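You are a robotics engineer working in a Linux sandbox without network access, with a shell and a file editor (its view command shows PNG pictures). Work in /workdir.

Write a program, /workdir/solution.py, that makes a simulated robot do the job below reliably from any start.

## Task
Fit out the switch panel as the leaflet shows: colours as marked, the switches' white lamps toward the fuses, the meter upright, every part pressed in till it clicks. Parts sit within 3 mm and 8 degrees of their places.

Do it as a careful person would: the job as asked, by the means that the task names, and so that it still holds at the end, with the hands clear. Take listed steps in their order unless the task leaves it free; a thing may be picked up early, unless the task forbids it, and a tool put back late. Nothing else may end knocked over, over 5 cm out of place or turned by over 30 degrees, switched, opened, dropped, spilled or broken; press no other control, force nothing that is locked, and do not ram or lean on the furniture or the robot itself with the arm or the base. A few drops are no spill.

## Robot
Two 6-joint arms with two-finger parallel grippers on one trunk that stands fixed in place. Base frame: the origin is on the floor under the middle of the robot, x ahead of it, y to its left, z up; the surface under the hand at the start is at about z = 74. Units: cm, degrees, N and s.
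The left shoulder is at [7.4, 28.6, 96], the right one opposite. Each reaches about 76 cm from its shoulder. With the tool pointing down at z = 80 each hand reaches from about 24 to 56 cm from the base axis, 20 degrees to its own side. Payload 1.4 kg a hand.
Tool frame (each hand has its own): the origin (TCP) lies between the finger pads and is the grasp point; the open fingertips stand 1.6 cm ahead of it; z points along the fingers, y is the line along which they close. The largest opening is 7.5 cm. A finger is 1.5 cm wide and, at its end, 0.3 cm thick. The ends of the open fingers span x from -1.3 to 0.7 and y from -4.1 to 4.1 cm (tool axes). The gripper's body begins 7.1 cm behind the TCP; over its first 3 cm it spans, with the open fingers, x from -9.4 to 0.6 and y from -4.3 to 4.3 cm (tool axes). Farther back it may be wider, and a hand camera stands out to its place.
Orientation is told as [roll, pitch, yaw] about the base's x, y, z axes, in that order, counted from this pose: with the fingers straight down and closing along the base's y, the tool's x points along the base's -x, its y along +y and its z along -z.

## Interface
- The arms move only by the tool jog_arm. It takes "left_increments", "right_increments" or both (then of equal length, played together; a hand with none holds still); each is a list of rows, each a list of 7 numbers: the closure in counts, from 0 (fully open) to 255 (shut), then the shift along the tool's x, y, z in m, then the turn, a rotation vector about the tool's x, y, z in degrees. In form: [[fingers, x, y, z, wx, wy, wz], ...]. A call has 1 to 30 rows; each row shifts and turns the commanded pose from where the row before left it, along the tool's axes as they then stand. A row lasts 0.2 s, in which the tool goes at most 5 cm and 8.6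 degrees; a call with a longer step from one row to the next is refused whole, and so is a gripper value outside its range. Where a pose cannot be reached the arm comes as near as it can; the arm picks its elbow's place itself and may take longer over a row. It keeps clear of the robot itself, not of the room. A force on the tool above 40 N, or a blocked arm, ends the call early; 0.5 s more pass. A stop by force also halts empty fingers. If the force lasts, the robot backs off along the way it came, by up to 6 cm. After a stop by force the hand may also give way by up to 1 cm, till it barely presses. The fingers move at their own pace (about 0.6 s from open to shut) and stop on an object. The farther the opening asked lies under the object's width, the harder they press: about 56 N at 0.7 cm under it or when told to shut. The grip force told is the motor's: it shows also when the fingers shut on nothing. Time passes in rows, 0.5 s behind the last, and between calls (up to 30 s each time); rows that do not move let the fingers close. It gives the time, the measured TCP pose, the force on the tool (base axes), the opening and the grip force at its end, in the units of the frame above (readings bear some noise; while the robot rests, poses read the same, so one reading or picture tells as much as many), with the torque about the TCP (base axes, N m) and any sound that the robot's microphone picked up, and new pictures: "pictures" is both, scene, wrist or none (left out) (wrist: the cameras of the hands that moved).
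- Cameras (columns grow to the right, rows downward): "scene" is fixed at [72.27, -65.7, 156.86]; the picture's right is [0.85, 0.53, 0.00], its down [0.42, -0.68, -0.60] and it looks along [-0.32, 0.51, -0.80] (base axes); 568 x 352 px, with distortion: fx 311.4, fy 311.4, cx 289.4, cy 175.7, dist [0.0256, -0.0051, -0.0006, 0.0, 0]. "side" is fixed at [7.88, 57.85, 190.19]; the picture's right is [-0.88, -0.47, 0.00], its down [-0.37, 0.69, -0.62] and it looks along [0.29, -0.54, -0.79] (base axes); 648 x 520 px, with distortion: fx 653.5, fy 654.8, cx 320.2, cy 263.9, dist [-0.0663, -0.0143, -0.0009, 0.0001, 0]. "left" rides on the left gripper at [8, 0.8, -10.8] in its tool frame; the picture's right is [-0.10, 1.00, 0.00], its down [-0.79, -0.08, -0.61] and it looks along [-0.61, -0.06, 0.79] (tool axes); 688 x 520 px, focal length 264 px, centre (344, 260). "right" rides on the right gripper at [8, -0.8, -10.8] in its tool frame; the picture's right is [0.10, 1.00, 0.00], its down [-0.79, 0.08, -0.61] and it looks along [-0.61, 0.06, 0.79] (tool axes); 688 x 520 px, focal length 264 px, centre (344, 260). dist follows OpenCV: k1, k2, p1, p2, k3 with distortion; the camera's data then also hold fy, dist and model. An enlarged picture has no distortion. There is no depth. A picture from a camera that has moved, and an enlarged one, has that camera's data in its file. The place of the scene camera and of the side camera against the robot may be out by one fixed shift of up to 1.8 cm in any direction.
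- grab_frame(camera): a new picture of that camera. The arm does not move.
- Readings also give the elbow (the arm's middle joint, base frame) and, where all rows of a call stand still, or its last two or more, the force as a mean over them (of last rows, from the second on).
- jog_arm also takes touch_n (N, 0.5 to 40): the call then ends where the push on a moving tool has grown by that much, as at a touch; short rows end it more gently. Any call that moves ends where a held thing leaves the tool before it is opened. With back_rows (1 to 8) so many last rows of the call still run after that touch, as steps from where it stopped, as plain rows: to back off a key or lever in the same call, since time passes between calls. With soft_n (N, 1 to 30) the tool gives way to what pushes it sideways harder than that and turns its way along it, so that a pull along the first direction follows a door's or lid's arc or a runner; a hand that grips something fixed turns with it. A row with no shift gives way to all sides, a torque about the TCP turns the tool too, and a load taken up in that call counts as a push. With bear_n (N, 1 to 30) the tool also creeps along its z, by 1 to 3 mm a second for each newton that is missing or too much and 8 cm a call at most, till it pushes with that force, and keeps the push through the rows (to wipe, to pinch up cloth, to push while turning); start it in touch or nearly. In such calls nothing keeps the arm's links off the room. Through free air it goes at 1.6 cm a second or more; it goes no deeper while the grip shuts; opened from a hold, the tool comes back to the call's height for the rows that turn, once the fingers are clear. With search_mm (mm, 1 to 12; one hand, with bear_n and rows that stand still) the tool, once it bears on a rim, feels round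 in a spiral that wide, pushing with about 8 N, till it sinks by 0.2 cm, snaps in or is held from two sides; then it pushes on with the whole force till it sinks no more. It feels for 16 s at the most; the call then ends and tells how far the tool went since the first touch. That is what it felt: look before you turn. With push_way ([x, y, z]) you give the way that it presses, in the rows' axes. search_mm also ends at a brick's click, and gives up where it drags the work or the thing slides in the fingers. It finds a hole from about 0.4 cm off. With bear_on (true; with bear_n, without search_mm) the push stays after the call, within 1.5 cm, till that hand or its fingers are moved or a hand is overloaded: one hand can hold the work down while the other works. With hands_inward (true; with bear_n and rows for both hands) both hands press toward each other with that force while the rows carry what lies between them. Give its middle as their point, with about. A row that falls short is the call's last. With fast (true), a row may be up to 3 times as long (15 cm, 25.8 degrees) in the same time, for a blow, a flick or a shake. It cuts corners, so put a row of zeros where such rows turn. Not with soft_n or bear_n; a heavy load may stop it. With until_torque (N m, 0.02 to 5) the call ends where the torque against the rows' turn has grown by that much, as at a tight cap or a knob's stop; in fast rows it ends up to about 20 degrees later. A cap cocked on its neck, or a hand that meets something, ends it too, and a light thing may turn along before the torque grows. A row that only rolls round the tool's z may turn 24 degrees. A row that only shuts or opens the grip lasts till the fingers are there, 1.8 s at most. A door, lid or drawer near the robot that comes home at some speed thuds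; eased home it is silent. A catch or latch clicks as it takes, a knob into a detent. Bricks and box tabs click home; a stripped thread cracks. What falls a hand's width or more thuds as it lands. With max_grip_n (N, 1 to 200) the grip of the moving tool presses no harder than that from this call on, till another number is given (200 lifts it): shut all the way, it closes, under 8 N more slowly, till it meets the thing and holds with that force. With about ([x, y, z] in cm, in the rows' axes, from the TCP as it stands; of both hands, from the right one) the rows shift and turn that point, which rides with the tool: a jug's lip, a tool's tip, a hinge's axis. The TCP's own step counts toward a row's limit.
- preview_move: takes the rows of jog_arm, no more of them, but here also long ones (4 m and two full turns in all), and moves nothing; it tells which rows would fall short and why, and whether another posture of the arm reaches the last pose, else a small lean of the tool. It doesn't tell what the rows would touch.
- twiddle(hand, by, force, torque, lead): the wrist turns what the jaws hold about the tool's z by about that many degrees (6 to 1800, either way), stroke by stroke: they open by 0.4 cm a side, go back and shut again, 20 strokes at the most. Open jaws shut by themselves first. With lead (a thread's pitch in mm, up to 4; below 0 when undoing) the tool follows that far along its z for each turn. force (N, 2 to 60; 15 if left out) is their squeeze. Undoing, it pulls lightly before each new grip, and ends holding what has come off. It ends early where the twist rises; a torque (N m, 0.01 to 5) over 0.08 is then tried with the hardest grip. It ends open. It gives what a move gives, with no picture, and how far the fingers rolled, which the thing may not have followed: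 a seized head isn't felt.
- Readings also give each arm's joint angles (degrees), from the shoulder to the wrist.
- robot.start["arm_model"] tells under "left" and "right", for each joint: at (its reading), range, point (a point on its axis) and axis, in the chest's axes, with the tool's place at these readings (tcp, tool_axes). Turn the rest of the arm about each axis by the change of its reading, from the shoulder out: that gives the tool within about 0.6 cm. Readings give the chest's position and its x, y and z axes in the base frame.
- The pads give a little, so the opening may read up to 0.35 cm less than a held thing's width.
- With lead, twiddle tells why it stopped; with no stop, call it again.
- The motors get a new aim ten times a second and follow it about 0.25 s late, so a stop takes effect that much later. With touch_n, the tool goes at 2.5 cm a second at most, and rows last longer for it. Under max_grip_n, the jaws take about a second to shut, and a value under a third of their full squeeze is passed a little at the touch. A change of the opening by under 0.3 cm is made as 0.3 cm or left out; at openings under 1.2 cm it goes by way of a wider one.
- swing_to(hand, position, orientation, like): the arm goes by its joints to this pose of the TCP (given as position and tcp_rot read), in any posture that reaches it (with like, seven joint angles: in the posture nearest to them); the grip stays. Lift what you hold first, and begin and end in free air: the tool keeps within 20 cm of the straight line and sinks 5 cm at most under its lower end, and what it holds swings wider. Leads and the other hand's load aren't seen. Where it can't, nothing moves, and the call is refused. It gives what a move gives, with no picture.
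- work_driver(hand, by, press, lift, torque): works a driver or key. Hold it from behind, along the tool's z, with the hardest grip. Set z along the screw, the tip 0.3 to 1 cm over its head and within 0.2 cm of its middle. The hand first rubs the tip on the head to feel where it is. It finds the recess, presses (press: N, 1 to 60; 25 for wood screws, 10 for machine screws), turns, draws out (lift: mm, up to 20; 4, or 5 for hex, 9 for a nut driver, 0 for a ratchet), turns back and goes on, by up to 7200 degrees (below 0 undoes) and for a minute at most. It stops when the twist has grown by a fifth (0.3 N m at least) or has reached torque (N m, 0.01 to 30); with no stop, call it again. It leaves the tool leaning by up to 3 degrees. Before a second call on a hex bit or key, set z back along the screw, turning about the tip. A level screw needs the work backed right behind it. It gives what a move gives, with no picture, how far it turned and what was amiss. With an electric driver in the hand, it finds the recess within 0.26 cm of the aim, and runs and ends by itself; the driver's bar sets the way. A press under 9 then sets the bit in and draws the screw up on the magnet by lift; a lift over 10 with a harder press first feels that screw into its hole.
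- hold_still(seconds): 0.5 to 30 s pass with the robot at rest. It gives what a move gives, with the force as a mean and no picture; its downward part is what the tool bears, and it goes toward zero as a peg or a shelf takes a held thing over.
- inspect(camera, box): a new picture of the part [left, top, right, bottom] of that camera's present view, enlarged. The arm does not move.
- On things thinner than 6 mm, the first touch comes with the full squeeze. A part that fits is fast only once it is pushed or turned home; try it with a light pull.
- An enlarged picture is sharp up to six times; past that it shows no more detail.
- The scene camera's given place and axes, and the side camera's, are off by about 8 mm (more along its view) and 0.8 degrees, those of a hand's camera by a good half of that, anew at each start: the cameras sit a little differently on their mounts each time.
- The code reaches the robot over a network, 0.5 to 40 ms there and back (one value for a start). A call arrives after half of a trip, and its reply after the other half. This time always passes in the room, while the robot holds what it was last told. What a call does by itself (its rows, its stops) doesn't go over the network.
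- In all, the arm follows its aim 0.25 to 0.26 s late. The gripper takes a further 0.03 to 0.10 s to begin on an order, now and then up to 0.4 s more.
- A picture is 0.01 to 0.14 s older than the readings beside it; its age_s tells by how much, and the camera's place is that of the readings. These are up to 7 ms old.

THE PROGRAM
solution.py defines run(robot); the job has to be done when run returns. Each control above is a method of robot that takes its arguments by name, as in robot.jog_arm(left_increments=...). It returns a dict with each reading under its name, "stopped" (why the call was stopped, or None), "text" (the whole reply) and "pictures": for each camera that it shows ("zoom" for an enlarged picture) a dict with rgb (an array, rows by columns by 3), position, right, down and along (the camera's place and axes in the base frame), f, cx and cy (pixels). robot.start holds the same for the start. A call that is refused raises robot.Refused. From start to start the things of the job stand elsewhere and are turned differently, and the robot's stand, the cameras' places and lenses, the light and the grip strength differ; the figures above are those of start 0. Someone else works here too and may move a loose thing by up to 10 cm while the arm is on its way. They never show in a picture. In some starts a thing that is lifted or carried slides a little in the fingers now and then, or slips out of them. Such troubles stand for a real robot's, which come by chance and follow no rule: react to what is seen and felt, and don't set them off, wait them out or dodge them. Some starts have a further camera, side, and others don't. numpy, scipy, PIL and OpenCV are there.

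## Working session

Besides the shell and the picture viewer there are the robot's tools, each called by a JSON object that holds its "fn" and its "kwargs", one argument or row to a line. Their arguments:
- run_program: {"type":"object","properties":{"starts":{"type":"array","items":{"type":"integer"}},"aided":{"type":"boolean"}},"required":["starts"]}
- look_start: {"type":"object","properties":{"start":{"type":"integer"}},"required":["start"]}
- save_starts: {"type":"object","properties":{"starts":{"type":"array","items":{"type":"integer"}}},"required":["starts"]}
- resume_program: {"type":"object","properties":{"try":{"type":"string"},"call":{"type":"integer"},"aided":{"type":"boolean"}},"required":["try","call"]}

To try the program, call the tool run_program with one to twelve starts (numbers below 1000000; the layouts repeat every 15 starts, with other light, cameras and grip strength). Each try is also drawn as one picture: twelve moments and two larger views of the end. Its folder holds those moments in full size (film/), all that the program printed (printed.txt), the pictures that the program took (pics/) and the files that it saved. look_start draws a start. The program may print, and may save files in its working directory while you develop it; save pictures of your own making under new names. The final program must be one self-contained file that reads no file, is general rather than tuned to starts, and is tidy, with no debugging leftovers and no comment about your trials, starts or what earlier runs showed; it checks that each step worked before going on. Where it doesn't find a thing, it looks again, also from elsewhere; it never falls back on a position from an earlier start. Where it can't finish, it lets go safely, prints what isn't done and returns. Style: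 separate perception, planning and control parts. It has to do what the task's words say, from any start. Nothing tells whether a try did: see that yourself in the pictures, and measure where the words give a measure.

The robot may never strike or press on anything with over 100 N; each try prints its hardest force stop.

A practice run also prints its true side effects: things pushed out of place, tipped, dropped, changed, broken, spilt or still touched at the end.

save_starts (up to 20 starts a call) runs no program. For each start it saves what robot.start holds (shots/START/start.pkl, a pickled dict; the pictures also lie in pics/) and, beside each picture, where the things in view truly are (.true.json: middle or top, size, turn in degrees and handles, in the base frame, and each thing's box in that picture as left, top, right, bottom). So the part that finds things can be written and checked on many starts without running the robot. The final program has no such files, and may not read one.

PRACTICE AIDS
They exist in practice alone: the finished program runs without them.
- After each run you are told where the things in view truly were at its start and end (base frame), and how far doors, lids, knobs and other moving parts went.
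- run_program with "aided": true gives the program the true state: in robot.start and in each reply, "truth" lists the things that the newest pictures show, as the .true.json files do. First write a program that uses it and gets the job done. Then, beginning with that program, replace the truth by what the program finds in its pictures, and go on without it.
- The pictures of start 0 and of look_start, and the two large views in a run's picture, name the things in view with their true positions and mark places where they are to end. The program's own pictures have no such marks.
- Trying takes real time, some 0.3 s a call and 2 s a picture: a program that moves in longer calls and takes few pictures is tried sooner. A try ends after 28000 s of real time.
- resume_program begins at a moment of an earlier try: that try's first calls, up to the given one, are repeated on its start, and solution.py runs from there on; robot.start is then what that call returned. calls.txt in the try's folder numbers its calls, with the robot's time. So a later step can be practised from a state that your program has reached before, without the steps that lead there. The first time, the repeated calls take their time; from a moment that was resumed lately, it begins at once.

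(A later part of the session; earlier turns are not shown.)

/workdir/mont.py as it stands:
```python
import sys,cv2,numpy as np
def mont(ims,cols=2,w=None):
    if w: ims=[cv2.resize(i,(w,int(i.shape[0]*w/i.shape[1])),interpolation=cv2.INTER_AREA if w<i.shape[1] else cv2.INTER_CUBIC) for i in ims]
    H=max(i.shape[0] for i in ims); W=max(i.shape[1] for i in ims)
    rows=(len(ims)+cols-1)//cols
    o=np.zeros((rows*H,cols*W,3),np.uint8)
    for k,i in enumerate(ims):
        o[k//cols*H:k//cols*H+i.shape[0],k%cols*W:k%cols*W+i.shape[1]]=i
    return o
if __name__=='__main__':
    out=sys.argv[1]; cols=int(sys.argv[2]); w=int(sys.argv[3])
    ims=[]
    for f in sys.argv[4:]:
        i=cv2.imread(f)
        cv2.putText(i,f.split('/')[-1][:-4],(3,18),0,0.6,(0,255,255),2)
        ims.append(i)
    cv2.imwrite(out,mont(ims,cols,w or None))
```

```bash
cd /workdir && cat src/k_job.py src/j_handling.py
```

```text
# =============================================================================================
# The job: from the first look to the last part
# =============================================================================================


class Job:
    """Takes the parts to their places in the leaflet's order, and gets over setbacks on the way."""

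    def __init__(self, robot):
        self.lookout = Lookout(robot)
        self.handler = Handler(self.lookout)
        self.scene, self.chains, self.arms = self.lookout.scene, self.lookout.chains, self.lookout.arms
        self.troubles = (Setback, robot.Refused, ValueError)
        self.doubts = {kind: [] for kind in PARTS}
        self.done = set()

    def works(self, step, *arguments):
        try:
            step(*arguments)
            return True
        except self.troubles as trouble:
            print(f"Setback: {trouble}")
            return False

    def attempt(self, step, *arguments):
        """Carries out a step and tells whether it worked; if not, frees the hands and checks the panel."""
        if self.works(step, *arguments):
            return True
        for arm in sorted(self.arms.values(), key=lambda arm: arm is not self.lookout.active):
            any(self.works(self.handler.free_hand, arm) for _ in range(3))
        if self.scene.surveyed:
            self.works(self.lookout.seek_panel, 0.6)
        return False

    def survey(self):
        self.lookout.stand_by()
        self.lookout.calibrate_arms()
        self.lookout.survey_furniture()
        self.lookout.seek(PARTS)
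        self.scene.surveyed = True

    def carry(self, kind, transfer):
        arm = self.arms[transfer.hand]
        self.doubts[kind].append((transfer.hand, transfer.grasp))
        self.handler.pick(arm, kind, transfer)
        if transfer.purpose == "fit":
            self.handler.insert(arm)
        else:
            self.handler.put_down(arm, transfer.goal)
        self.doubts[kind].pop()

    def drag(self, kind, touch):
        """Drags a part, and looks whether it came along."""
        start = self.scene.loose[kind]
        self.doubts[kind].append((touch.hand, inv(start) @ shift(touch.point) @ touch.stance))
        self.handler.drag(kind, touch)
        self.lookout.measure(kind)
        if np.linalg.norm(top_of(kind, self.scene.loose[kind]) - touch.point) > np.linalg.norm(touch.way) / 2:
            self.doubts[kind].pop()

    def advance(self, kind, staged=False):
        """Takes a loose part one step toward its place, or a neighbour out of the way."""
        self.lookout.measure(kind)
        move = next_move(self.chains, self.scene, kind, self.doubts[kind], staged)
        other = cost_of(move) > 8 and in_the_way(self.chains, self.scene, kind, cost_of(move))
        if other:
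            self.lookout.measure(other)
            kind, move = other, next_move(self.chains, self.scene, other, self.doubts[other], staged=True)
        if move is None:
            raise Setback(f"there is no way to take the {kind.name}")
        if isinstance(move, Touch):
            self.drag(kind, move)
        else:
            self.carry(kind, move)

    def clear_ahead(self):
        """Fetches the parts that those before them, once in the panel, would put out of reach."""
        for kind in PARTS[1:]:
            for _ in range(3):
                if not shut_in(self.chains, self.scene, kind):
                    break
                self.attempt(self.advance, kind, True)

    def push_home(self, kind):
        self.lookout.measure_fitted(kind)
        self.handler.press(kind)

    def clicks(self):
        return sum(arm.clicks for arm in self.arms.values())

    def fit(self, kind):
        """Works on a part till it has clicked home, or there is no more hope."""
        scene, presses, searches = self.scene, 0, 0
        for _ in range(20):
            clicks, standing = self.clicks(), kind in scene.fitted
            self.attempt(self.push_home if standing else self.advance, kind)
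            if kind in scene.fitted and self.clicks() > clicks:
                scene.fitted[kind] = kind.seat
                self.done.add(kind)
            presses += standing
            searches = 0 if kind in scene.loose or kind in scene.fitted else searches + 1
            if kind in self.done or presses > 5 or searches > 3:
                return

    def work(self):
        if any(self.attempt(self.survey) for _ in range(3)):
            self.clear_ahead()
            for kind in PARTS:
                if kind is not FUSE_COVER or all(fuse in self.scene.fitted for fuse in FUSES):
                    self.fit(kind)
        self.attempt(self.lookout.park)
        return [kind for kind in PARTS if kind not in self.done]


def run(robot):
    left_over = Job(robot).work()
    if left_over:
        print("Not done: " + ", ".join(kind.name for kind in left_over))
    else:
        print("All parts are in the panel and pressed home.")
# =============================================================================================
# The job: handling a part
# =============================================================================================


class Handler:
    """Picks parts up, sets them down, drags them, puts them in and presses them home."""

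    def __init__(self, lookout):
        self.lookout, self.scene = lookout, lookout.scene
        self.arms, self.chains = lookout.arms, lookout.chains

    def hover(self, arm, tool, height):
        """Brings the tool to stand this high over a pose."""
        q = arm.chain.joints_for(tool)
        if joint_margin(q) < 0:
            raise Setback("a pose is out of reach")
        self.lookout.go(arm, self.lookout.room(arm).raised(q, height))
        arm.reset_aim()

    def lift(self, arm, height):
        arm.slide_to(arm.chain.tool(self.lookout.room(arm).raised(arm.q, height)), pace=0.7)

    def sight_part(self, arm, kind, expected, again=False):
        """The pose of a loose part as the hand over it sees it. A second look need not be clear."""
        view = arm.look_at(apply(expected, kind.corners), 14).with_blinds(self.scene.blinds(without=kind))
        finding = track(kind, expected, view)
        if not finding.sure and kind.marked and expected[2, 2] < 0.9:
            reversed_finding = track(kind, expected @ turn(EZ, 180), view)
            reversed_finding.pose = reversed_finding.pose @ turn(EZ, 180)
            finding = best_of([finding, reversed_finding])
        if finding.sure:
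            T = finding.pose
            return about(apply(T, kind.shape.centre), pose(align(T[:3, :3] @ expected[2, :3], EZ))) @ T
        absent = finding.support < -0.4 and finding.share < 0.4
        doubtful = finding.support < 0.1 or finding.share < 0.5
        if finding.in_sight > 0.15 and (absent if again else doubtful):
            raise Setback(f"the {kind.name} is not where it was")
        return expected

    def sight_panel(self, arm, kind):
        """The panel's pose as the hand over a part's place sees it; None if it had to be sought."""
        scene = self.scene
        blinds = scene.part_blinds()
        if arm.grip:
            blinds.append(moved_planes(arm.tool @ arm.grip.pose, arm.grip.kind.hull))
        around = apply(scene.panel @ kind.mouth, corners([-7, -5, 0], [7, 5, 0]))
        for look in (lambda: arm.look_at(around), arm.look):
            panel = near_panel(scene.panel, look().with_blinds(blinds))
            if panel is not None:
                scene.panel = levelled(panel)
                return panel
        self.lookout.seek_panel()
        return None

    def pick(self, arm, kind, transfer):
        """Takes a part from the bench and lifts it."""
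        part, grasp, fingers = transfer.start, transfer.grasp, hand_balls(transfer.opening)
        clearance = height_of(carried(part @ grasp, fingers)) + TABLE - foot_of(kind, part)
        height = np.ptp(apply(part, kind.corners)[:, 2]) + 0.9 - clearance
        above = np.clip(0.15 - clearance, 0, 0.15) * EZ
        arm.set_opening(transfer.opening)
        self.hover(arm, part @ grasp, height)
        part = self.sight_part(arm, kind, part)
        if np.linalg.norm((apply(part @ grasp, TIP) - apply(arm.tool, TIP))[:2]) > 0.25:
            arm.slide_to(shift(height * EZ) @ part @ grasp)
        for _ in range(2):
            arm.reach(shift(above) @ part @ grasp)
            part = self.sight_part(arm, kind, part, again=True)
            miss = np.linalg.norm(apply(part @ grasp, TIP) + above - apply(arm.tool, TIP))
            if miss < 0.18:
                break
        if miss > 0.5:
            raise Setback(f"the fingers do not get round the {kind.name}")
        if kind.flat:
            arm.slide_to(shift(-np.clip(clearance, 0, 0.3) * EZ) @ part @ grasp, -1.0 * EZ)
        in_hand = inv(arm.tool) @ part
        arm.grip = Grip(kind, in_hand, transfer.width, transfer.opening)
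        arm.set_opening(0, max_grip_n=kind.squeeze)
        arm.grip.pose = pinched(kind, in_hand, grasp, square=arm.opening < transfer.width + 0.1)
        self.scene.lost[kind] = apply(self.scene.loose.pop(kind), kind.shape.centre)
        self.lift(arm, 3)
        self.check_grip(arm)

    def check_grip(self, arm):
        """Makes sure that the hand has the part, and finds how it sits there."""
        grip, tool = arm.grip, arm.tool
        if arm.opening < 0.5 * grip.width - 0.1:
            self.scene.lost[grip.kind], arm.grip = apply(tool, TIP) * [1, 1, 0] + (TABLE + 0.6) * EZ, None
            raise Setback(f"the {grip.kind.name} is not in the hand")
        view = arm.look_at(apply(tool @ grip.pose, grip.kind.corners), 14)
        finding = held_finding(grip.kind, tool @ grip.pose, view, tool)
        if finding.sure:
            grip.pose = inv(tool) @ finding.pose

    def release(self, arm):
        """Eases off, lets the part go and lifts the hand. Gives the part's pose."""
        part, opening = arm.tool @ arm.grip.pose, max(arm.grip.opening, arm.opening + 2 * JAW_ROOM)
        height = apply(part, arm.grip.kind.corners)[:, 2].max() + 1 - apply(arm.tool, TIP)[2]
        arm.glide([(arm.aim_for(arm.tool), 3)], shake=0, rest=1)
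        arm.grip = None
        arm.set_opening(opening)
        self.lift(arm, max(height, 1.5))
        return part

    def put_down(self, arm, goal=None):
        """Sets the held part down on the table, in this pose if that can be done."""
        grip = arm.grip
        for _ in range(3):
            goal = resting_goal(self.chains, arm.chain, self.scene, grip, goal)
            if goal is None:
                raise Setback(f"there is no place for the {grip.kind.name}")
            if np.linalg.norm((grip.tools(goal) - arm.tool)[:2, 3]) < 0.8 and arm.tool[2, 3] < grip.tools(goal)[2, 3] + 3:
                break
            self.hover(arm, grip.tools(goal), 1.2)
            self.check_grip(arm)
        arm.slide_to(grip.tools(goal), -1.5 * EZ, apply(goal, grip.kind.shape.centre))
        self.scene.loose[grip.kind] = settled(grip.kind, self.release(arm))

    def free_hand(self, arm):
        """After a setback: lifts the hand clear, and sets down what it still holds."""
        if arm is self.lookout.active:
            self.lift(arm, 2.5)
        if arm.grip:
            self.check_grip(arm)
            self.put_down(arm)

    def insert(self, arm):
        """Starts the held part into its place, and leaves it standing there."""
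        scene, grip, kind = self.scene, arm.grip, arm.grip.kind

        def way_in(panel, attempt):
            ways = entries(arm.chain, scene.bodies(), grip, panel @ kind.mouth)
            if not ways:
                raise Setback(f"the {kind.name} sits badly in the hand")
            return ways[attempt % len(ways)]

        for attempt in range(4):
            tool = grip.tools(scene.panel @ kind.mouth @ way_in(scene.panel, attempt).slant)
            eye_height = (tool @ arm.chain.mount)[2, 3] - scene.panel[2, 3]
            self.hover(arm, tool, max(2.2 if kind.over else 1.0, 4.5 - eye_height))
            self.check_grip(arm)
            panel = self.sight_panel(arm, kind)
            if panel is None:
                continue
            depth = self.enter(arm, panel @ kind.mouth, way_in(panel, attempt))
            if depth > 0.35:
                self.release(arm)
                scene.fitted[kind] = kind.mouth @ shift(-depth * EZ)
                return
            self.lift(arm, 1.0)
        raise Setback(f"the {kind.name} does not find its way in")

    def enter(self, arm, mouth, way):
        """Tries a way in with a light push, and tells how deep the part got."""
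        grip, point = arm.grip, mouth[:3, 3]

        def aim(T, force):
            return arm.aim_for(grip.tools(mouth @ T), -force * EZ, point)

        def part(force):
            return inv(mouth) @ arm.pushing_tool(-force * EZ, point) @ grip.pose

        arm.reach(grip.tools(mouth @ shift(0.3 * EZ) @ way.first))
        arm.glide([(aim(shift(-0.15 * EZ) @ way.first, 1), 8), (aim(way.swept, 2), 12)], rest=8)
        place = (part(2) @ inv(way.tilt))[:3, 3] * [1, 1, 0] + 0.03 * way.way
        arm.glide([(aim(shift(place) @ way.last, 2), 12)])
        return -part(2)[2, 3]

    def drag(self, kind, touch):
        """Drags a part over the table with the fingertips on its top."""
        arm, part = self.arms[touch.hand], self.scene.loose[kind]
        arm.set_opening(0, max_grip_n=10)
        self.hover(arm, shift(touch.point) @ touch.stance, 1.2)
        part = self.sight_part(arm, kind, part)
        point = top_of(kind, part)
        arm.reach(shift(point + 0.3 * EZ) @ touch.stance)
        arm.slide_to(shift(point) @ touch.stance, -3 * EZ, point)
        path = point + np.linspace(0, touch.way, int(np.linalg.norm(touch.way) / 0.35) + 2)
        force = 1.5 * unit(touch.way) - 3 * EZ
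        arm.glide([(arm.aim_for(shift(place) @ touch.stance, force, place), 1) for place in path], shake=0.3)
        self.scene.loose[kind] = shift((arm.tool @ inv(touch.stance))[:3, 3] * [1, 1, 0] - point * [1, 1, 0]) @ grounded(kind, part)
        self.lift(arm, 2.5)

    def press(self, kind):
        """Presses a part that stands in its place till it clicks, or with all the arm's strength."""
        scene = self.scene
        touch = pressing_touch(self.chains, scene, kind)
        if touch is None:
            raise Setback(f"there is no way to press the {kind.name}")
        arm = self.arms[touch.hand]
        arm.set_opening(touch.opening, max_grip_n=10)
        self.hover(arm, shift(touch.point) @ touch.stance, 1.0 + kind.bite)
        panel = self.sight_panel(arm, kind)
        if panel is None:
            raise Setback("the panel is not where it was")
        point = top_of(kind, panel @ scene.fitted[kind])
        arm.reach(shift(point + (0 if kind.bite else 0.4) * EZ) @ touch.stance, tolerance=0.13, tries=7)
        try:
            if kind.bite:
                arm.set_opening(0, max_grip_n=60)
                if abs(arm.opening - np.ptp(kind.corners[:, 0])) > 0.5:
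                    raise Setback(f"the jaws do not close on the {kind.name}")
                touch.stance = shift(-point) @ arm.tool
            arm.bear_down(touch, point, max(scene.fitted[kind][2, 3] - kind.seat[2, 3], 0))
        finally:
            if kind.bite:
                arm.set_opening(touch.opening)
        self.lift(arm, 2.5)
```

```bash
cd /workdir && cat dev/lg.sh dev/seg.sh; cat dev/spy.py; grep -n -E "RESULT|Setback" runs/028_start37/log.txt | head -8;  grep -n -E "RESULT|Setback" runs/028_start38/log.txt | head -14
```

```text
#!/bin/bash
# usage: dev/lg.sh run_dir [from-regex]
grep -v "^   TEXT \[\"\(left\|right\) joints allow a turn about the tool's z of: [^']*\"\(, 'stops so far: [^']*'\)\?\] None" runs/$1/log.txt | cut -c1-${W:-200} | sed -n "/${2:-.}/,\$p"
#!/bin/bash
# usage: seg.sh run from-regex to-regex
awk -v a="$2" -v b="$3" '$0~a{p=1} p{print} p&&$0~b{exit}' runs/$1/log.txt | cut -c1-${W:-170}
import traceback,re
CAP=1900;SHOTS=[];T0=time.time();CLOCK=[0];KEEP=False;CALLS=[0];WAIT=[0]
def _draw(view,shape,T,txt):
    pts,n,px,sc,f=find_edges(shape,T,view,.06);im=np.ascontiguousarray(view.rgb[:,:,::-1]);u=view.project(apply(T,pts)) if len(pts) else []
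    for a,b,g in zip(u,px,f): cv2.circle(im,tuple(np.round(a*8).astype(int)),10,(0,255,0) if g and np.linalg.norm(a-b)<2 else (255,0,255),-1,cv2.LINE_AA,3)
    cv2.putText(im,txt,(3,500),0,.8,(0,255,255),2);n=len(SHOTS);SHOTS.append(txt);cv2.imwrite(f'f{n:03d}.jpg',im,[1,80]);return n
def _spy(name,viewarg,guess=None):
    f=globals()[name]
    def g(*a,**k):
        t=time.time();r=f(*a,**k);v=a[viewarg]
        if isinstance(r,Finding):
            d=twist_of(inv(a[guess])@r.pose) if guess else twist_of(inv(a[1]@r.kind.seat)@r.pose) if name[0] in 'ps' else np.r_[r.pose[2,:3],r.pose[:3,3]]
            n=_draw(v,r.kind.shape,r.pose,f'{name[:5]} {r.support:.2f} {r.share:.2f} {r.in_sight:.1f}');print(f'   f{n} {name[:5]} {r.kind.name} su{r.support:.2f} sh{r.share:.2f} in{r.in_sight:.1f}',d,'' if r.sure else 'UNSURE')
            if KEEP or not r.sure or r.share<.8: pickle.dump((name,r.kind.name,pack(v),[x for x in a if isinstance(x,np.ndarray)]),open(f'f{n:03d}.pkl','wb'))
        elif name=='near_panel':
            n=_draw(v,PANEL,a[0] if r is None else r,'panel');print(f'   f{n} panel','UNSURE' if r is None else twist_of(inv(a[0])@r))
            if r is None: pickle.dump((name,None,pack(v),[a[0]]),open(f'f{n:03d}.pkl','wb'))
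        else:
            n=len(SHOTS);SHOTS.append(0);cv2.imwrite(f'f{n:03d}.jpg',v.rgb[:,:,::-1],[1,80]);print(f'   f{n} {name} none',[k.name for k in a[0]],a[2])
            pickle.dump((name,[k.name for k in a[0]],pack(v),a[2:]),open(f'f{n:03d}.pkl','wb'))
        return r
    globals()[name]=g
_spy('track',2,1);_spy('held_finding',2,1);_spy('plugged_finding',2);_spy('stuck_finding',2);_spy('near_panel',1);_spy('recognise',1)
def stamp(): return f'[{CLOCK[0]:.0f}s c{CALLS[0]} r{time.time()-T0:.0f} p{time.process_time():.0f}]'
def _wrap(cls,name,info=lambda *a:'',after=None):
    f=getattr(cls,name)
    def g(self,*a,**k):
        if info: print(stamp(),name,info(self,*a))
        r=f(self,*a,**k)
        if after: print('   ->',after(self,r,*a))
        return r
    setattr(cls,name,g)
class Counted:
    def __init__(s,r): s._r=r
    def __getattr__(s,n):
        f=getattr(s._r,n)
        if n in('start','Refused'): return f
        def g(**k):
            if CALLS[0]>CAP: raise KeyboardInterrupt
            r=f(**k);CALLS[0]+=1;CLOCK[0]=r.get('time',CLOCK[0])
            x=[l[:150] for l in r['text'].split('\n') if l and not l.startswith(('left_','right_','chest','time','stops so')) and 'joints allow a turn' not in l]
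            if x and (n=='jog_arm' or 'snap' in r['text']): print('   TEXT',x)
            return r
        return g
def state(J):
    sc=J.scene;nm=lambda d:{k.name:v for k,v in d.items()}
    return dict(panel=sc.panel,loose=nm(sc.loose),fitted=nm(sc.fitted),lost=nm(sc.lost),others=[sc.others.get(LEAFLET),sc.others.get(WOODEN_BLOCK)],surveyed=sc.surveyed,done=[k.name for k in J.done],active=J.lookout.active and J.lookout.active.hand,
        arms={h:dict(errors=a.chain.errors,wood=a.wood,closure=a.closure,aim=a.aim,given=a.chain.given_mount,foot=a.chain.foot,grip=a.grip and (a.grip.kind.name,a.grip.pose,a.grip.width,a.grip.opening)) for h,a in J.arms.items()})
STATES={}
_att=Job.attempt
def _attempt(J,step,*a):
    STATES[CALLS[0]]=state(J);pickle.dump(STATES,open('states.pkl','wb'))
    def logged(*a):
        try: step(*a)
        except Exception as e:
            if not isinstance(e,Setback): print('EXCEPTION',traceback.format_exc())
            raise
    print(stamp(),'STEP',step.__name__,*[getattr(x,'name',x) for x in a])
    return _att(J,logged,*a)
Job.attempt=_attempt
_wrap(Job,'carry',lambda s,k,t:f'{k.name} {t.purpose} c{t.cost:.1f} {t.hand} w{t.width:.2f} lean{tilt_of(t.start@t.grasp):.0f}>{tilt_of(t.goal@t.grasp):.0f} at{t.start[:2,3]} to{t.goal[:2,3]} tip{apply(t.grasp,TIP)}')
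_wrap(Job,'fit',None,lambda s,r,k:f'RESULT {k.name} done={k in s.done} proud={s.scene.fitted[k][2,3]-k.seat[2,3] if k in s.scene.fitted else 9:.2f} panel{s.scene.panel[:2,3]} {heading(s.scene.panel[:3,0]):.1f}')
_wrap(Handler,'pick',None,lambda s,r,a,k,t:f'picked open{a.opening:.2f} vs plan {twist_of(a.grip.pose@t.grasp)}')
_wrap(Handler,'put_down');_wrap(Handler,'insert');_wrap(Handler,'drag',lambda s,k,t:f'{k.name} c{t.cost:.1f} {t.hand} {t.point} {t.way} lean{tilt_of(t.stance):.0f}')
_wrap(Handler,'enter',None,lambda s,r,a,m,w:f'enter {w.way[:2]} depth{r:.2f} rel{twist_of(inv(m)@a.tool@a.grip.pose)} lean{tilt_of(a.tool):.0f}')
_wrap(Lookout,'seek',lambda s,k,*a:f'{len(k)} {a}',lambda s,r,k,*a:f'missing {[x.name for x in k if x not in s.scene.loose]}')
_wrap(Lookout,'seek_panel');_wrap(Lookout,'survey_furniture',after=lambda s,r:[T[:2,3] for T in s.scene.others.values()])
PUSH=[]
_pt=Arm.pushing_tool
def _pt2(s,F,p):
    r=_pt(s,F,p);PUSH.append(f'{np.linalg.norm(F):.0f}:{apply(r,TIP)[2]:.2f}');return r
Arm.pushing_tool=_pt2
_bd=Arm.bear_down
def _bd2(s,t,p,tr):
    PUSH.clear();c=s.clicks
    try: _bd(s,t,p,tr)
    finally: print(f'   press {s.hand} lean{tilt_of(t.stance):.0f} str{t.strength:.0f} top{p[2]:.2f} travel{tr:.2f} clicks{s.clicks-c}',*PUSH)
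Arm.bear_down=_bd2
_re=Arm.reach
def _re2(s,T,**k):
    _re(s,T,**k);m=apply(s.tool,TIP)-apply(T,TIP)
    if np.linalg.norm(m)>.2: print('   reach miss',m)
Arm.reach=_re2
_np=near_panel;_sp=Lookout.seek_panel
def _sp2(L,*a):
    global near_panel
    def both(P,v):
        r=_np(P,v)
        if r is not None and len(L.scene.fitted)>5:
            f=find_panel(panel_with(tuple(L.scene.fitted)),View(v.rgb,v.lens,v.camera,v.wood,v.blinds[:5]));print('   findpanel',f and (round(f.share,2),f.count,twist_of(inv(r)@f.pose)))
        return r
    near_panel=both
    try: return _sp(L,*a)
    finally: near_panel=_np
Lookout.seek_panel=_sp2
_cal=calibrate;LASTCAL=[]
def calibrate(sightings,panel):
    r=_cal(sightings,panel);LASTCAL[:]=sightings
    if len(sightings)==20: pickle.dump([(s.chain.hand,s.q,s.in_camera,s.whitening) for s in sightings]+[{s.chain.hand:(s.chain.foot,s.chain.given_mount,s.chain.fingertips,s.chain.errors) for s in sightings},r],open('sightings.pkl','wb'));print('   calib miss',np.array([s.miss(r) for s in sightings]),r[:2,3])
    return r
_run=run
def run(robot):
    try: _run(Counted(robot))
    except KeyboardInterrupt: print('CAPPED')
    finally: print(stamp(),'END')
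43:   -> RESULT orange fuse done=True proud=0.00 panel[48.33 -5.26] -90.2
64:Setback: the red fuse is not where it was
80:Setback: the red fuse is not in the hand
89:Setback: the red fuse is not to be seen
95:Setback: the red fuse is not to be seen
101:Setback: the red fuse is not to be seen
104:   -> RESULT red fuse done=False proud=9.00 panel[48.33 -5.26] -90.2
131:   -> RESULT blue fuse done=True proud=0.00 panel[48.38 -5.3 ] -90.1
32:Setback: the orange fuse is not in the hand
81:   -> RESULT orange fuse done=True proud=0.00 panel[ 48.53 -15.02] -90.1
108:   -> RESULT red fuse done=True proud=0.00 panel[ 48.51 -15.03] -90.1
139:   -> RESULT blue fuse done=True proud=0.00 panel[ 48.52 -15.  ] -90.1
170:   -> RESULT yellow fuse done=True proud=0.00 panel[ 48.56 -15.1 ] -90.2
210:   -> RESULT fuse cover done=True proud=0.00 panel[ 48.51 -15.07] -90.2
221:Setback: stopped in row 30 (left hand): the held thing left the tool; the commanded pose is now the measured one
222:Setback: the yellow switch is not in the hand
229:Setback: the yellow switch is not to be seen
236:Setback: the yellow switch is not to be seen
243:Setback: the yellow switch is not to be seen
246:   -> RESULT yellow switch done=False proud=9.00 panel[ 48.51 -15.07] -90.2
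277:   -> RESULT blue switch done=True proud=0.00 panel[ 48.55 -15.  ] -90.1
306:   -> RESULT green switch done=True proud=0.00 panel[ 48.58 -15.04] -90.2
```

View /workdir/runs/028_start32/film.png

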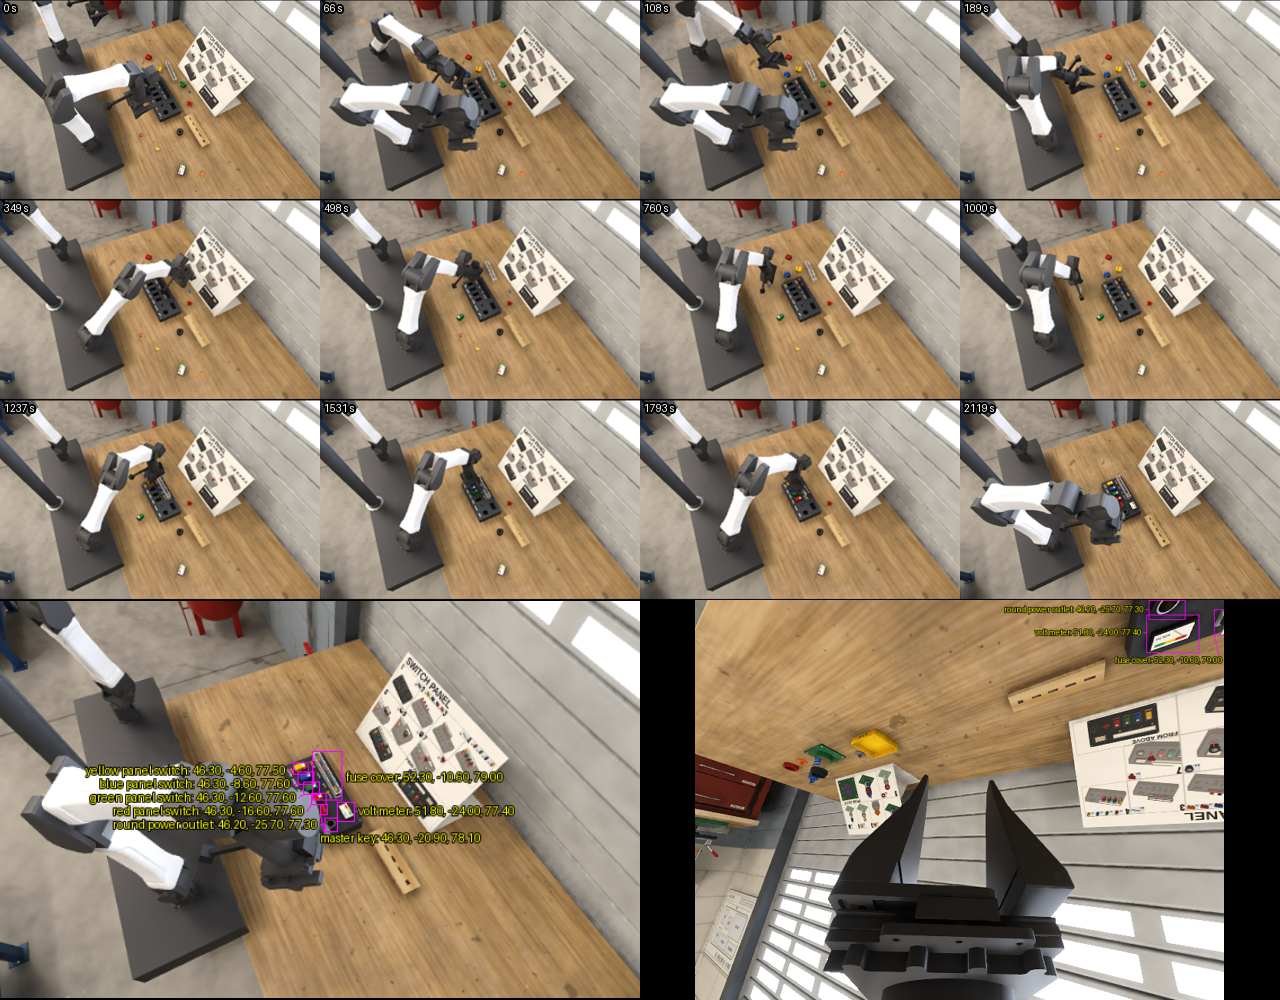

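```bash
cd /workdir && sed -n 43,104p runs/028_start37/log.txt | cut -c1-220; echo ======; sed -n 210,246p runs/028_start38/log.txt | cut -c1-220; echo =====; sed -n 1,400p runs/028_start32/log.txt | grep -n -E "panel|cover" | sed -n 1,40p | cut -c1-160
```

```text
   -> RESULT orange fuse done=True proud=0.00 panel[48.33 -5.26] -90.2
[458s c185 r820 p93] STEP advance red fuse
   f27 track red fuse su0.28 sh0.95 in0.7 [-0.46  0.08 -0.01  0.07  0.17  0.21] 
[463s c187 r831 p98] drag red fuse c8.0 right [57.92 -0.46 74.51] [ -0. -17.   0.] lean30
   f28 track red fuse su0.63 sh0.99 in1.0 [-0.66 -0.71 -0.17  0.03  0.19 -0.38] 
   f29 track red fuse su0.65 sh0.56 in0.9 [ -0.34 -14.66   0.77   0.42   0.03  -2.59] UNSURE
   f30 recognise none ['red fuse'] [ 57.73 -16.04  74.26]
   f31 track red fuse su-1.00 sh0.00 in1.0 [-0. -0. -0.  0.  0. -0.] UNSURE
   f32 recognise none ['red fuse'] [ 57.73 -16.04  74.26]
[520s c205 r904 p104] seek 1 (array([ 57.73, -16.04,  74.26]),)
   f33 recog red fuse su0.87 sh0.80 in0.6 [ -0.    -1.    -0.    50.64 -17.93  74.26] 
   -> missing []
[529s c208 r922 p109] STEP advance red fuse
   f34 track red fuse su0.00 sh0.00 in0.0 [ 0.    0.    0.   -1.83  0.   -0.66] UNSURE
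   f35 recognise none ['red fuse'] [ 50.99 -18.81  74.26]
[537s c211 r937 p111] seek 1 (array([ 50.99, -18.81,  74.26]),)
   f36 recognise none ['red fuse'] [ 52.54 -18.48  74.6 ]
   f37 recog red fuse su0.74 sh0.81 in0.6 [ -0.07  -0.93   0.36  44.86 -18.36  74.3 ] 
   -> missing []
[556s c218 r978 p124] carry red fuse fetch c7.1 right w1.88 lean18>18 at[ 44.85 -18.34] to[ 38.89 -29.19] tip[-0.19  0.24  1.43]
   f38 track red fuse su0.52 sh0.26 in0.5 [ 0.02 -3.97  1.32 -1.32  0.04  0.17] UNSURE
Setback: the red fuse is not where it was
[583s c224 r1013 p124] seek_panel 
   f39 panel [-0.01 -0.03 -0.03 -0.01  0.03 -0.01]
[590s c227 r1024 p124] STEP advance red fuse
   f40 track red fuse su0.00 sh0.00 in0.0 [ 0.    0.    0.    1.35 -0.61 -1.8 ] UNSURE
   f41 recognise none ['red fuse'] [ 44.49 -19.16  74.33]
[597s c230 r1041 p129] seek 1 (array([ 44.49, -19.16,  74.33]),)
   f42 recognise none ['red fuse'] [ 45.32 -17.61  74.6 ]
   f43 recognise none ['red fuse'] [ 52.38 -18.8   74.6 ]
   f44 recognise none ['red fuse'] [ 52.4  -10.04  74.6 ]
   f45 recognise none ['red fuse'] [ 54.88 -41.74  74.6 ]
   f46 recog red fuse su0.63 sh0.79 in0.6 [ 0.   -1.    0.   48.92  4.27 78.  ] 
   -> missing []
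[646s c245 r1135 p151] carry red fuse turn c4.8 left w1.90 lean0>0 at[48.92  4.27] to[36.46 26.06] tip[0.   0.16 0.95]
   f47 track red fuse su0.44 sh0.06 in0.1 [-0.   -0.08 -0.01  2.12  0.04  1.85] UNSURE
   f48 track red fuse su0.84 sh0.00 in0.1 [-0.    0.   -0.    2.4   0.01  1.85] UNSURE
Setback: the red fuse is not in the hand
[690s c259 r1205 p152] seek_panel 
   f49 panel [-0.01  0.05 -0.    0.03 -0.    0.  ]
[695s c261 r1213 p152] STEP advance red fuse
[695s c261 r1214 p153] seek 1 (array([49.64,  3.89, 74.6 ]),)
   TEXT ['heard: thud, thud']
   f50 recognise none ['red fuse'] [56.73 56.63 74.6 ]
   f51 recognise none ['red fuse'] [63.25 57.12 74.6 ]
   -> missing ['red fuse']
Setback: the red fuse is not to be seen
[841s c307 r1355 p163] seek_panel 
   f52 panel [ 0.01  0.06  0.02 -0.06  0.05 -0.02]
[849s c310 r1362 p163] STEP advance red fuse
[849s c310 r1362 p163] seek 1 (array([49.64,  3.89, 74.6 ]),)
   -> missing ['red fuse']
Setback: the red fuse is not to be seen
[989s c353 r1491 p167] seek_panel 
   f53 panel [-0.07 -0.06 -0.18  0.12  0.07 -0.04]
[997s c356 r1498 p167] STEP advance red fuse
[997s c356 r1498 p168] seek 1 (array([49.64,  3.89, 74.6 ]),)
   -> missing ['red fuse']
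Setback: the red fuse is not to be seen
[1128s c397 r1624 p172] seek_panel 
   f54 panel [ 0.02  0.13 -0.1  -0.02  0.01 -0.03]
   -> RESULT red fuse done=False proud=9.00 panel[48.33 -5.26] -90.2
======
   -> RESULT fuse cover done=True proud=0.00 panel[ 48.51 -15.07] -90.2
[1360s c533 r1930 p176] STEP advance yellow switch
   f114 track yellow switch su0.68 sh0.84 in1.0 [-0.47  0.69  0.44 -0.14 -0.08  0.02] 
   f115 track yellow switch su0.54 sh0.74 in1.0 [-0.11 -0.65 -0.04  0.17  0.06 -0.01] 
[1367s c535 r1941 p180] carry yellow switch turn c2.6 left w3.36 lean39>45 at[56.33 16.5 ] to[36.86 30.29] tip[-0.43  0.    2.92]
   f116 track yellow switch su0.62 sh0.95 in1.0 [ 0.04  0.67  0.1  -0.06  0.01 -0.07] 
   f117 track yellow switch su0.21 sh0.97 in1.0 [-0.47 -0.18 -0.17  0.01 -0.04  0.02] 
   f118 held_ yellow switch su0.29 sh0.87 in0.9 [-0.01  0.1   0.01 -0.01  0.   -0.01] 
   -> picked open4.08 vs plan [ 0.01  0.24 -0.    0.08  0.   -0.07]
[1400s c547 r1976 p181] put_down 
   TEXT ['heard: thud, thud', 'stopped in row 30 (left hand): the held thing left the tool; the commanded pose is now the measured one']
Setback: stopped in row 30 (left hand): the held thing left the tool; the commanded pose is now the measured one
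Setback: the yellow switch is not in the hand
[1416s c552 r1994 p181] seek_panel 
   f119 panel [-0.01 -0.03  0.01  0.02  0.04  0.03]
[1421s c554 r2000 p182] STEP advance yellow switch
   f120 recognise none ['yellow switch'] [37.6  30.28 74.6 ]
[1427s c556 r2007 p183] seek 1 (array([37.6 , 30.28, 74.6 ]),)
   -> missing ['yellow switch']
Setback: the yellow switch is not to be seen
[1561s c597 r2136 p187] seek_panel 
   f121 panel [-0.12 -0.09 -0.09  0.06  0.05 -0.06]
[1567s c599 r2141 p187] STEP advance yellow switch
   f122 recognise none ['yellow switch'] [37.6  30.28 74.6 ]
[1574s c601 r2149 p188] seek 1 (array([37.6 , 30.28, 74.6 ]),)
   -> missing ['yellow switch']
Setback: the yellow switch is not to be seen
[1700s c642 r2271 p191] seek_panel 
   f123 panel [-0.1  -0.08 -0.09  0.08  0.09 -0.05]
[1704s c644 r2275 p191] STEP advance yellow switch
   f124 recognise none ['yellow switch'] [37.6  30.28 74.6 ]
[1711s c646 r2283 p193] seek 1 (array([37.6 , 30.28, 74.6 ]),)
   -> missing ['yellow switch']
Setback: the yellow switch is not to be seen
[1836s c687 r2406 p196] seek_panel 
   f125 panel [-0.1  -0.05 -0.02  0.04  0.06 -0.04]
   -> RESULT yellow switch done=False proud=9.00 panel[ 48.51 -15.07] -90.2
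=====
2:[19s c13 r21 p1] seek_panel 
14:   f7 recognise none ['fuse cover'] [ 70.15 -30.62  74.6 ]
15:   f8 recognise none ['fuse cover'] [48.71  7.55 74.6 ]
16:   f9 recognise none ['fuse cover'] [ 57.2  -36.65  74.6 ]
21:   f14 recog fuse cover su0.66 sh0.96 in1.0 [-0.    0.    1.   62.82  0.04 74.13] 
53:   f32 panel [-0.05 -0.06 -0.18  0.08 -0.03 -0.05]
56:   f33 panel [-0.12 -0.04  0.03 -0.04  0.04 -0.03]
58:   f35 panel [-0.09 -0.04  0.1  -0.03 -0.   -0.06]
61:   -> RESULT orange fuse done=True proud=0.00 panel[ 48.16 -15.58] -90.4
71:   f41 panel [-0.   -0.02 -0.03 -0.08 -0.04 -0.06]
74:   f42 panel [-0.12 -0.04  0.08  0.11 -0.03 -0.03]
76:   f44 panel [-0.05  0.03  0.11 -0.09  0.02 -0.06]
79:   -> RESULT red fuse done=True proud=0.00 panel[ 48.1  -15.53] -90.3
104:   f58 panel [-0.02 -0.   -0.07  0.03 -0.02 -0.04]
107:   f59 panel [-0.11 -0.05  0.21 -0.11 -0.06 -0.04]
109:   f61 panel [-0.02 -0.06  0.04  0.09  0.06 -0.06]
112:   -> RESULT blue fuse done=True proud=0.00 panel[ 48.07 -15.55] -90.1
122:   f67 panel [-0.05 -0.04 -0.12  0.05 -0.01 -0.05]
125:   f68 panel [-0.1  -0.01 -0.5   0.11 -0.1  -0.05]
127:   f70 panel [ 0.04 -0.    0.13 -0.11  0.01 -0.05]
130:   -> RESULT yellow fuse done=True proud=0.00 panel[ 47.97 -15.59] -90.6
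131:[957s c362 r1481 p150] STEP advance fuse cover
132:   f71 track fuse cover su0.42 sh0.90 in1.0 [-0.09 -0.28  0.45  0.17 -0.03  0.03] 
133:[962s c364 r1492 p155] carry fuse cover fetch c4.4 right w2.13 lean38>38 at[62.87  0.19] to[29.  7.] tip[-2.1  -0.07  1.7 ]
134:   f72 track fuse cover su0.41 sh0.88 in1.0 [-0.05 -0.12 -0.16 -0.05 -0.05  0.01] 
135:   f73 track fuse cover su0.10 sh0.91 in1.0 [ 0.05 -0.07 -0.05 -0.15 -0.06 -0.02] 
136:   f74 held_ fuse cover su0.60 sh0.90 in0.9 [ 3.51  0.47  0.83 -0.01  0.16 -0.06] 
139:   f75 held_ fuse cover su0.49 sh0.92 in0.9 [-0.06 -0.01 -0.09 -0.   -0.01  0.  ] 
140:[1013s c383 r1554 p159] STEP advance fuse cover
141:   f76 track fuse cover su0.49 sh0.90 in1.0 [ 0.3  -0.33 -0.16  0.13 -0.05  0.09] 
142:[1013s c384 r1559 p162] carry fuse cover fit c0.0 right w2.06 lean18>18 at[29.14  7.15] to[ 52.01 -11.13] tip[0.   0.   1.62]
143:   f77 track fuse cover su0.65 sh0.92 in1.0 [-0.4   0.33 -0.01  0.03  0.    0.05] 
145:   f78 track fuse cover su0.62 sh0.95 in1.0 [-0.3   0.28 -0.06  0.03  0.03  0.03] 
146:   f79 track fuse cover su0.68 sh0.95 in1.0 [-0.42  0.3   0.01 -0.02 -0.01 -0.  ] 
147:   f80 held_ fuse cover su0.66 sh0.90 in1.0 [-0.17  0.2   0.16  0.01 -0.01 -0.  ] 
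150:   f81 held_ fuse cover su0.66 sh0.92 in1.0 [ 0.06  0.04 -0.03  0.    0.01 -0.  ] 
151:   f82 panel [-0.01  0.07 -0.09  0.1   0.04 -0.01]
153:[1078s c410 r1656 p167] STEP push_home fuse cover
154:   f83 panel [ 0.06  0.04  0.11 -0.06 -0.03 -0.02]
155:   f84 plugg fuse cover su0.31 sh0.98 in0.3 [ 0.61  0.   -0.25  0.06  0.02  0.22] 
```

```bash
cd /workdir && R=runs/028_start37; python3 mont.py v/a.png 4 420 $R/f027.jpg $R/f028.jpg $R/f029.jpg $R/f030.jpg $R/f031.jpg $R/f033.jpg $R/f034.jpg $R/f037.jpg $R/f038.jpg $R/f040.jpg $R/f041.jpg $R/f042.jpg $R/f045.jpg $R/f046.jpg $R/f047.jpg $R/f048.jpg; R=runs/028_start38;  python3 mont.py v/b.png 3 560 $R/f114.jpg $R/f115.jpg $R/f116.jpg $R/f117.jpg $R/f118.jpg runs/028_start32/f082.jpg
```

```text
(no output)
```

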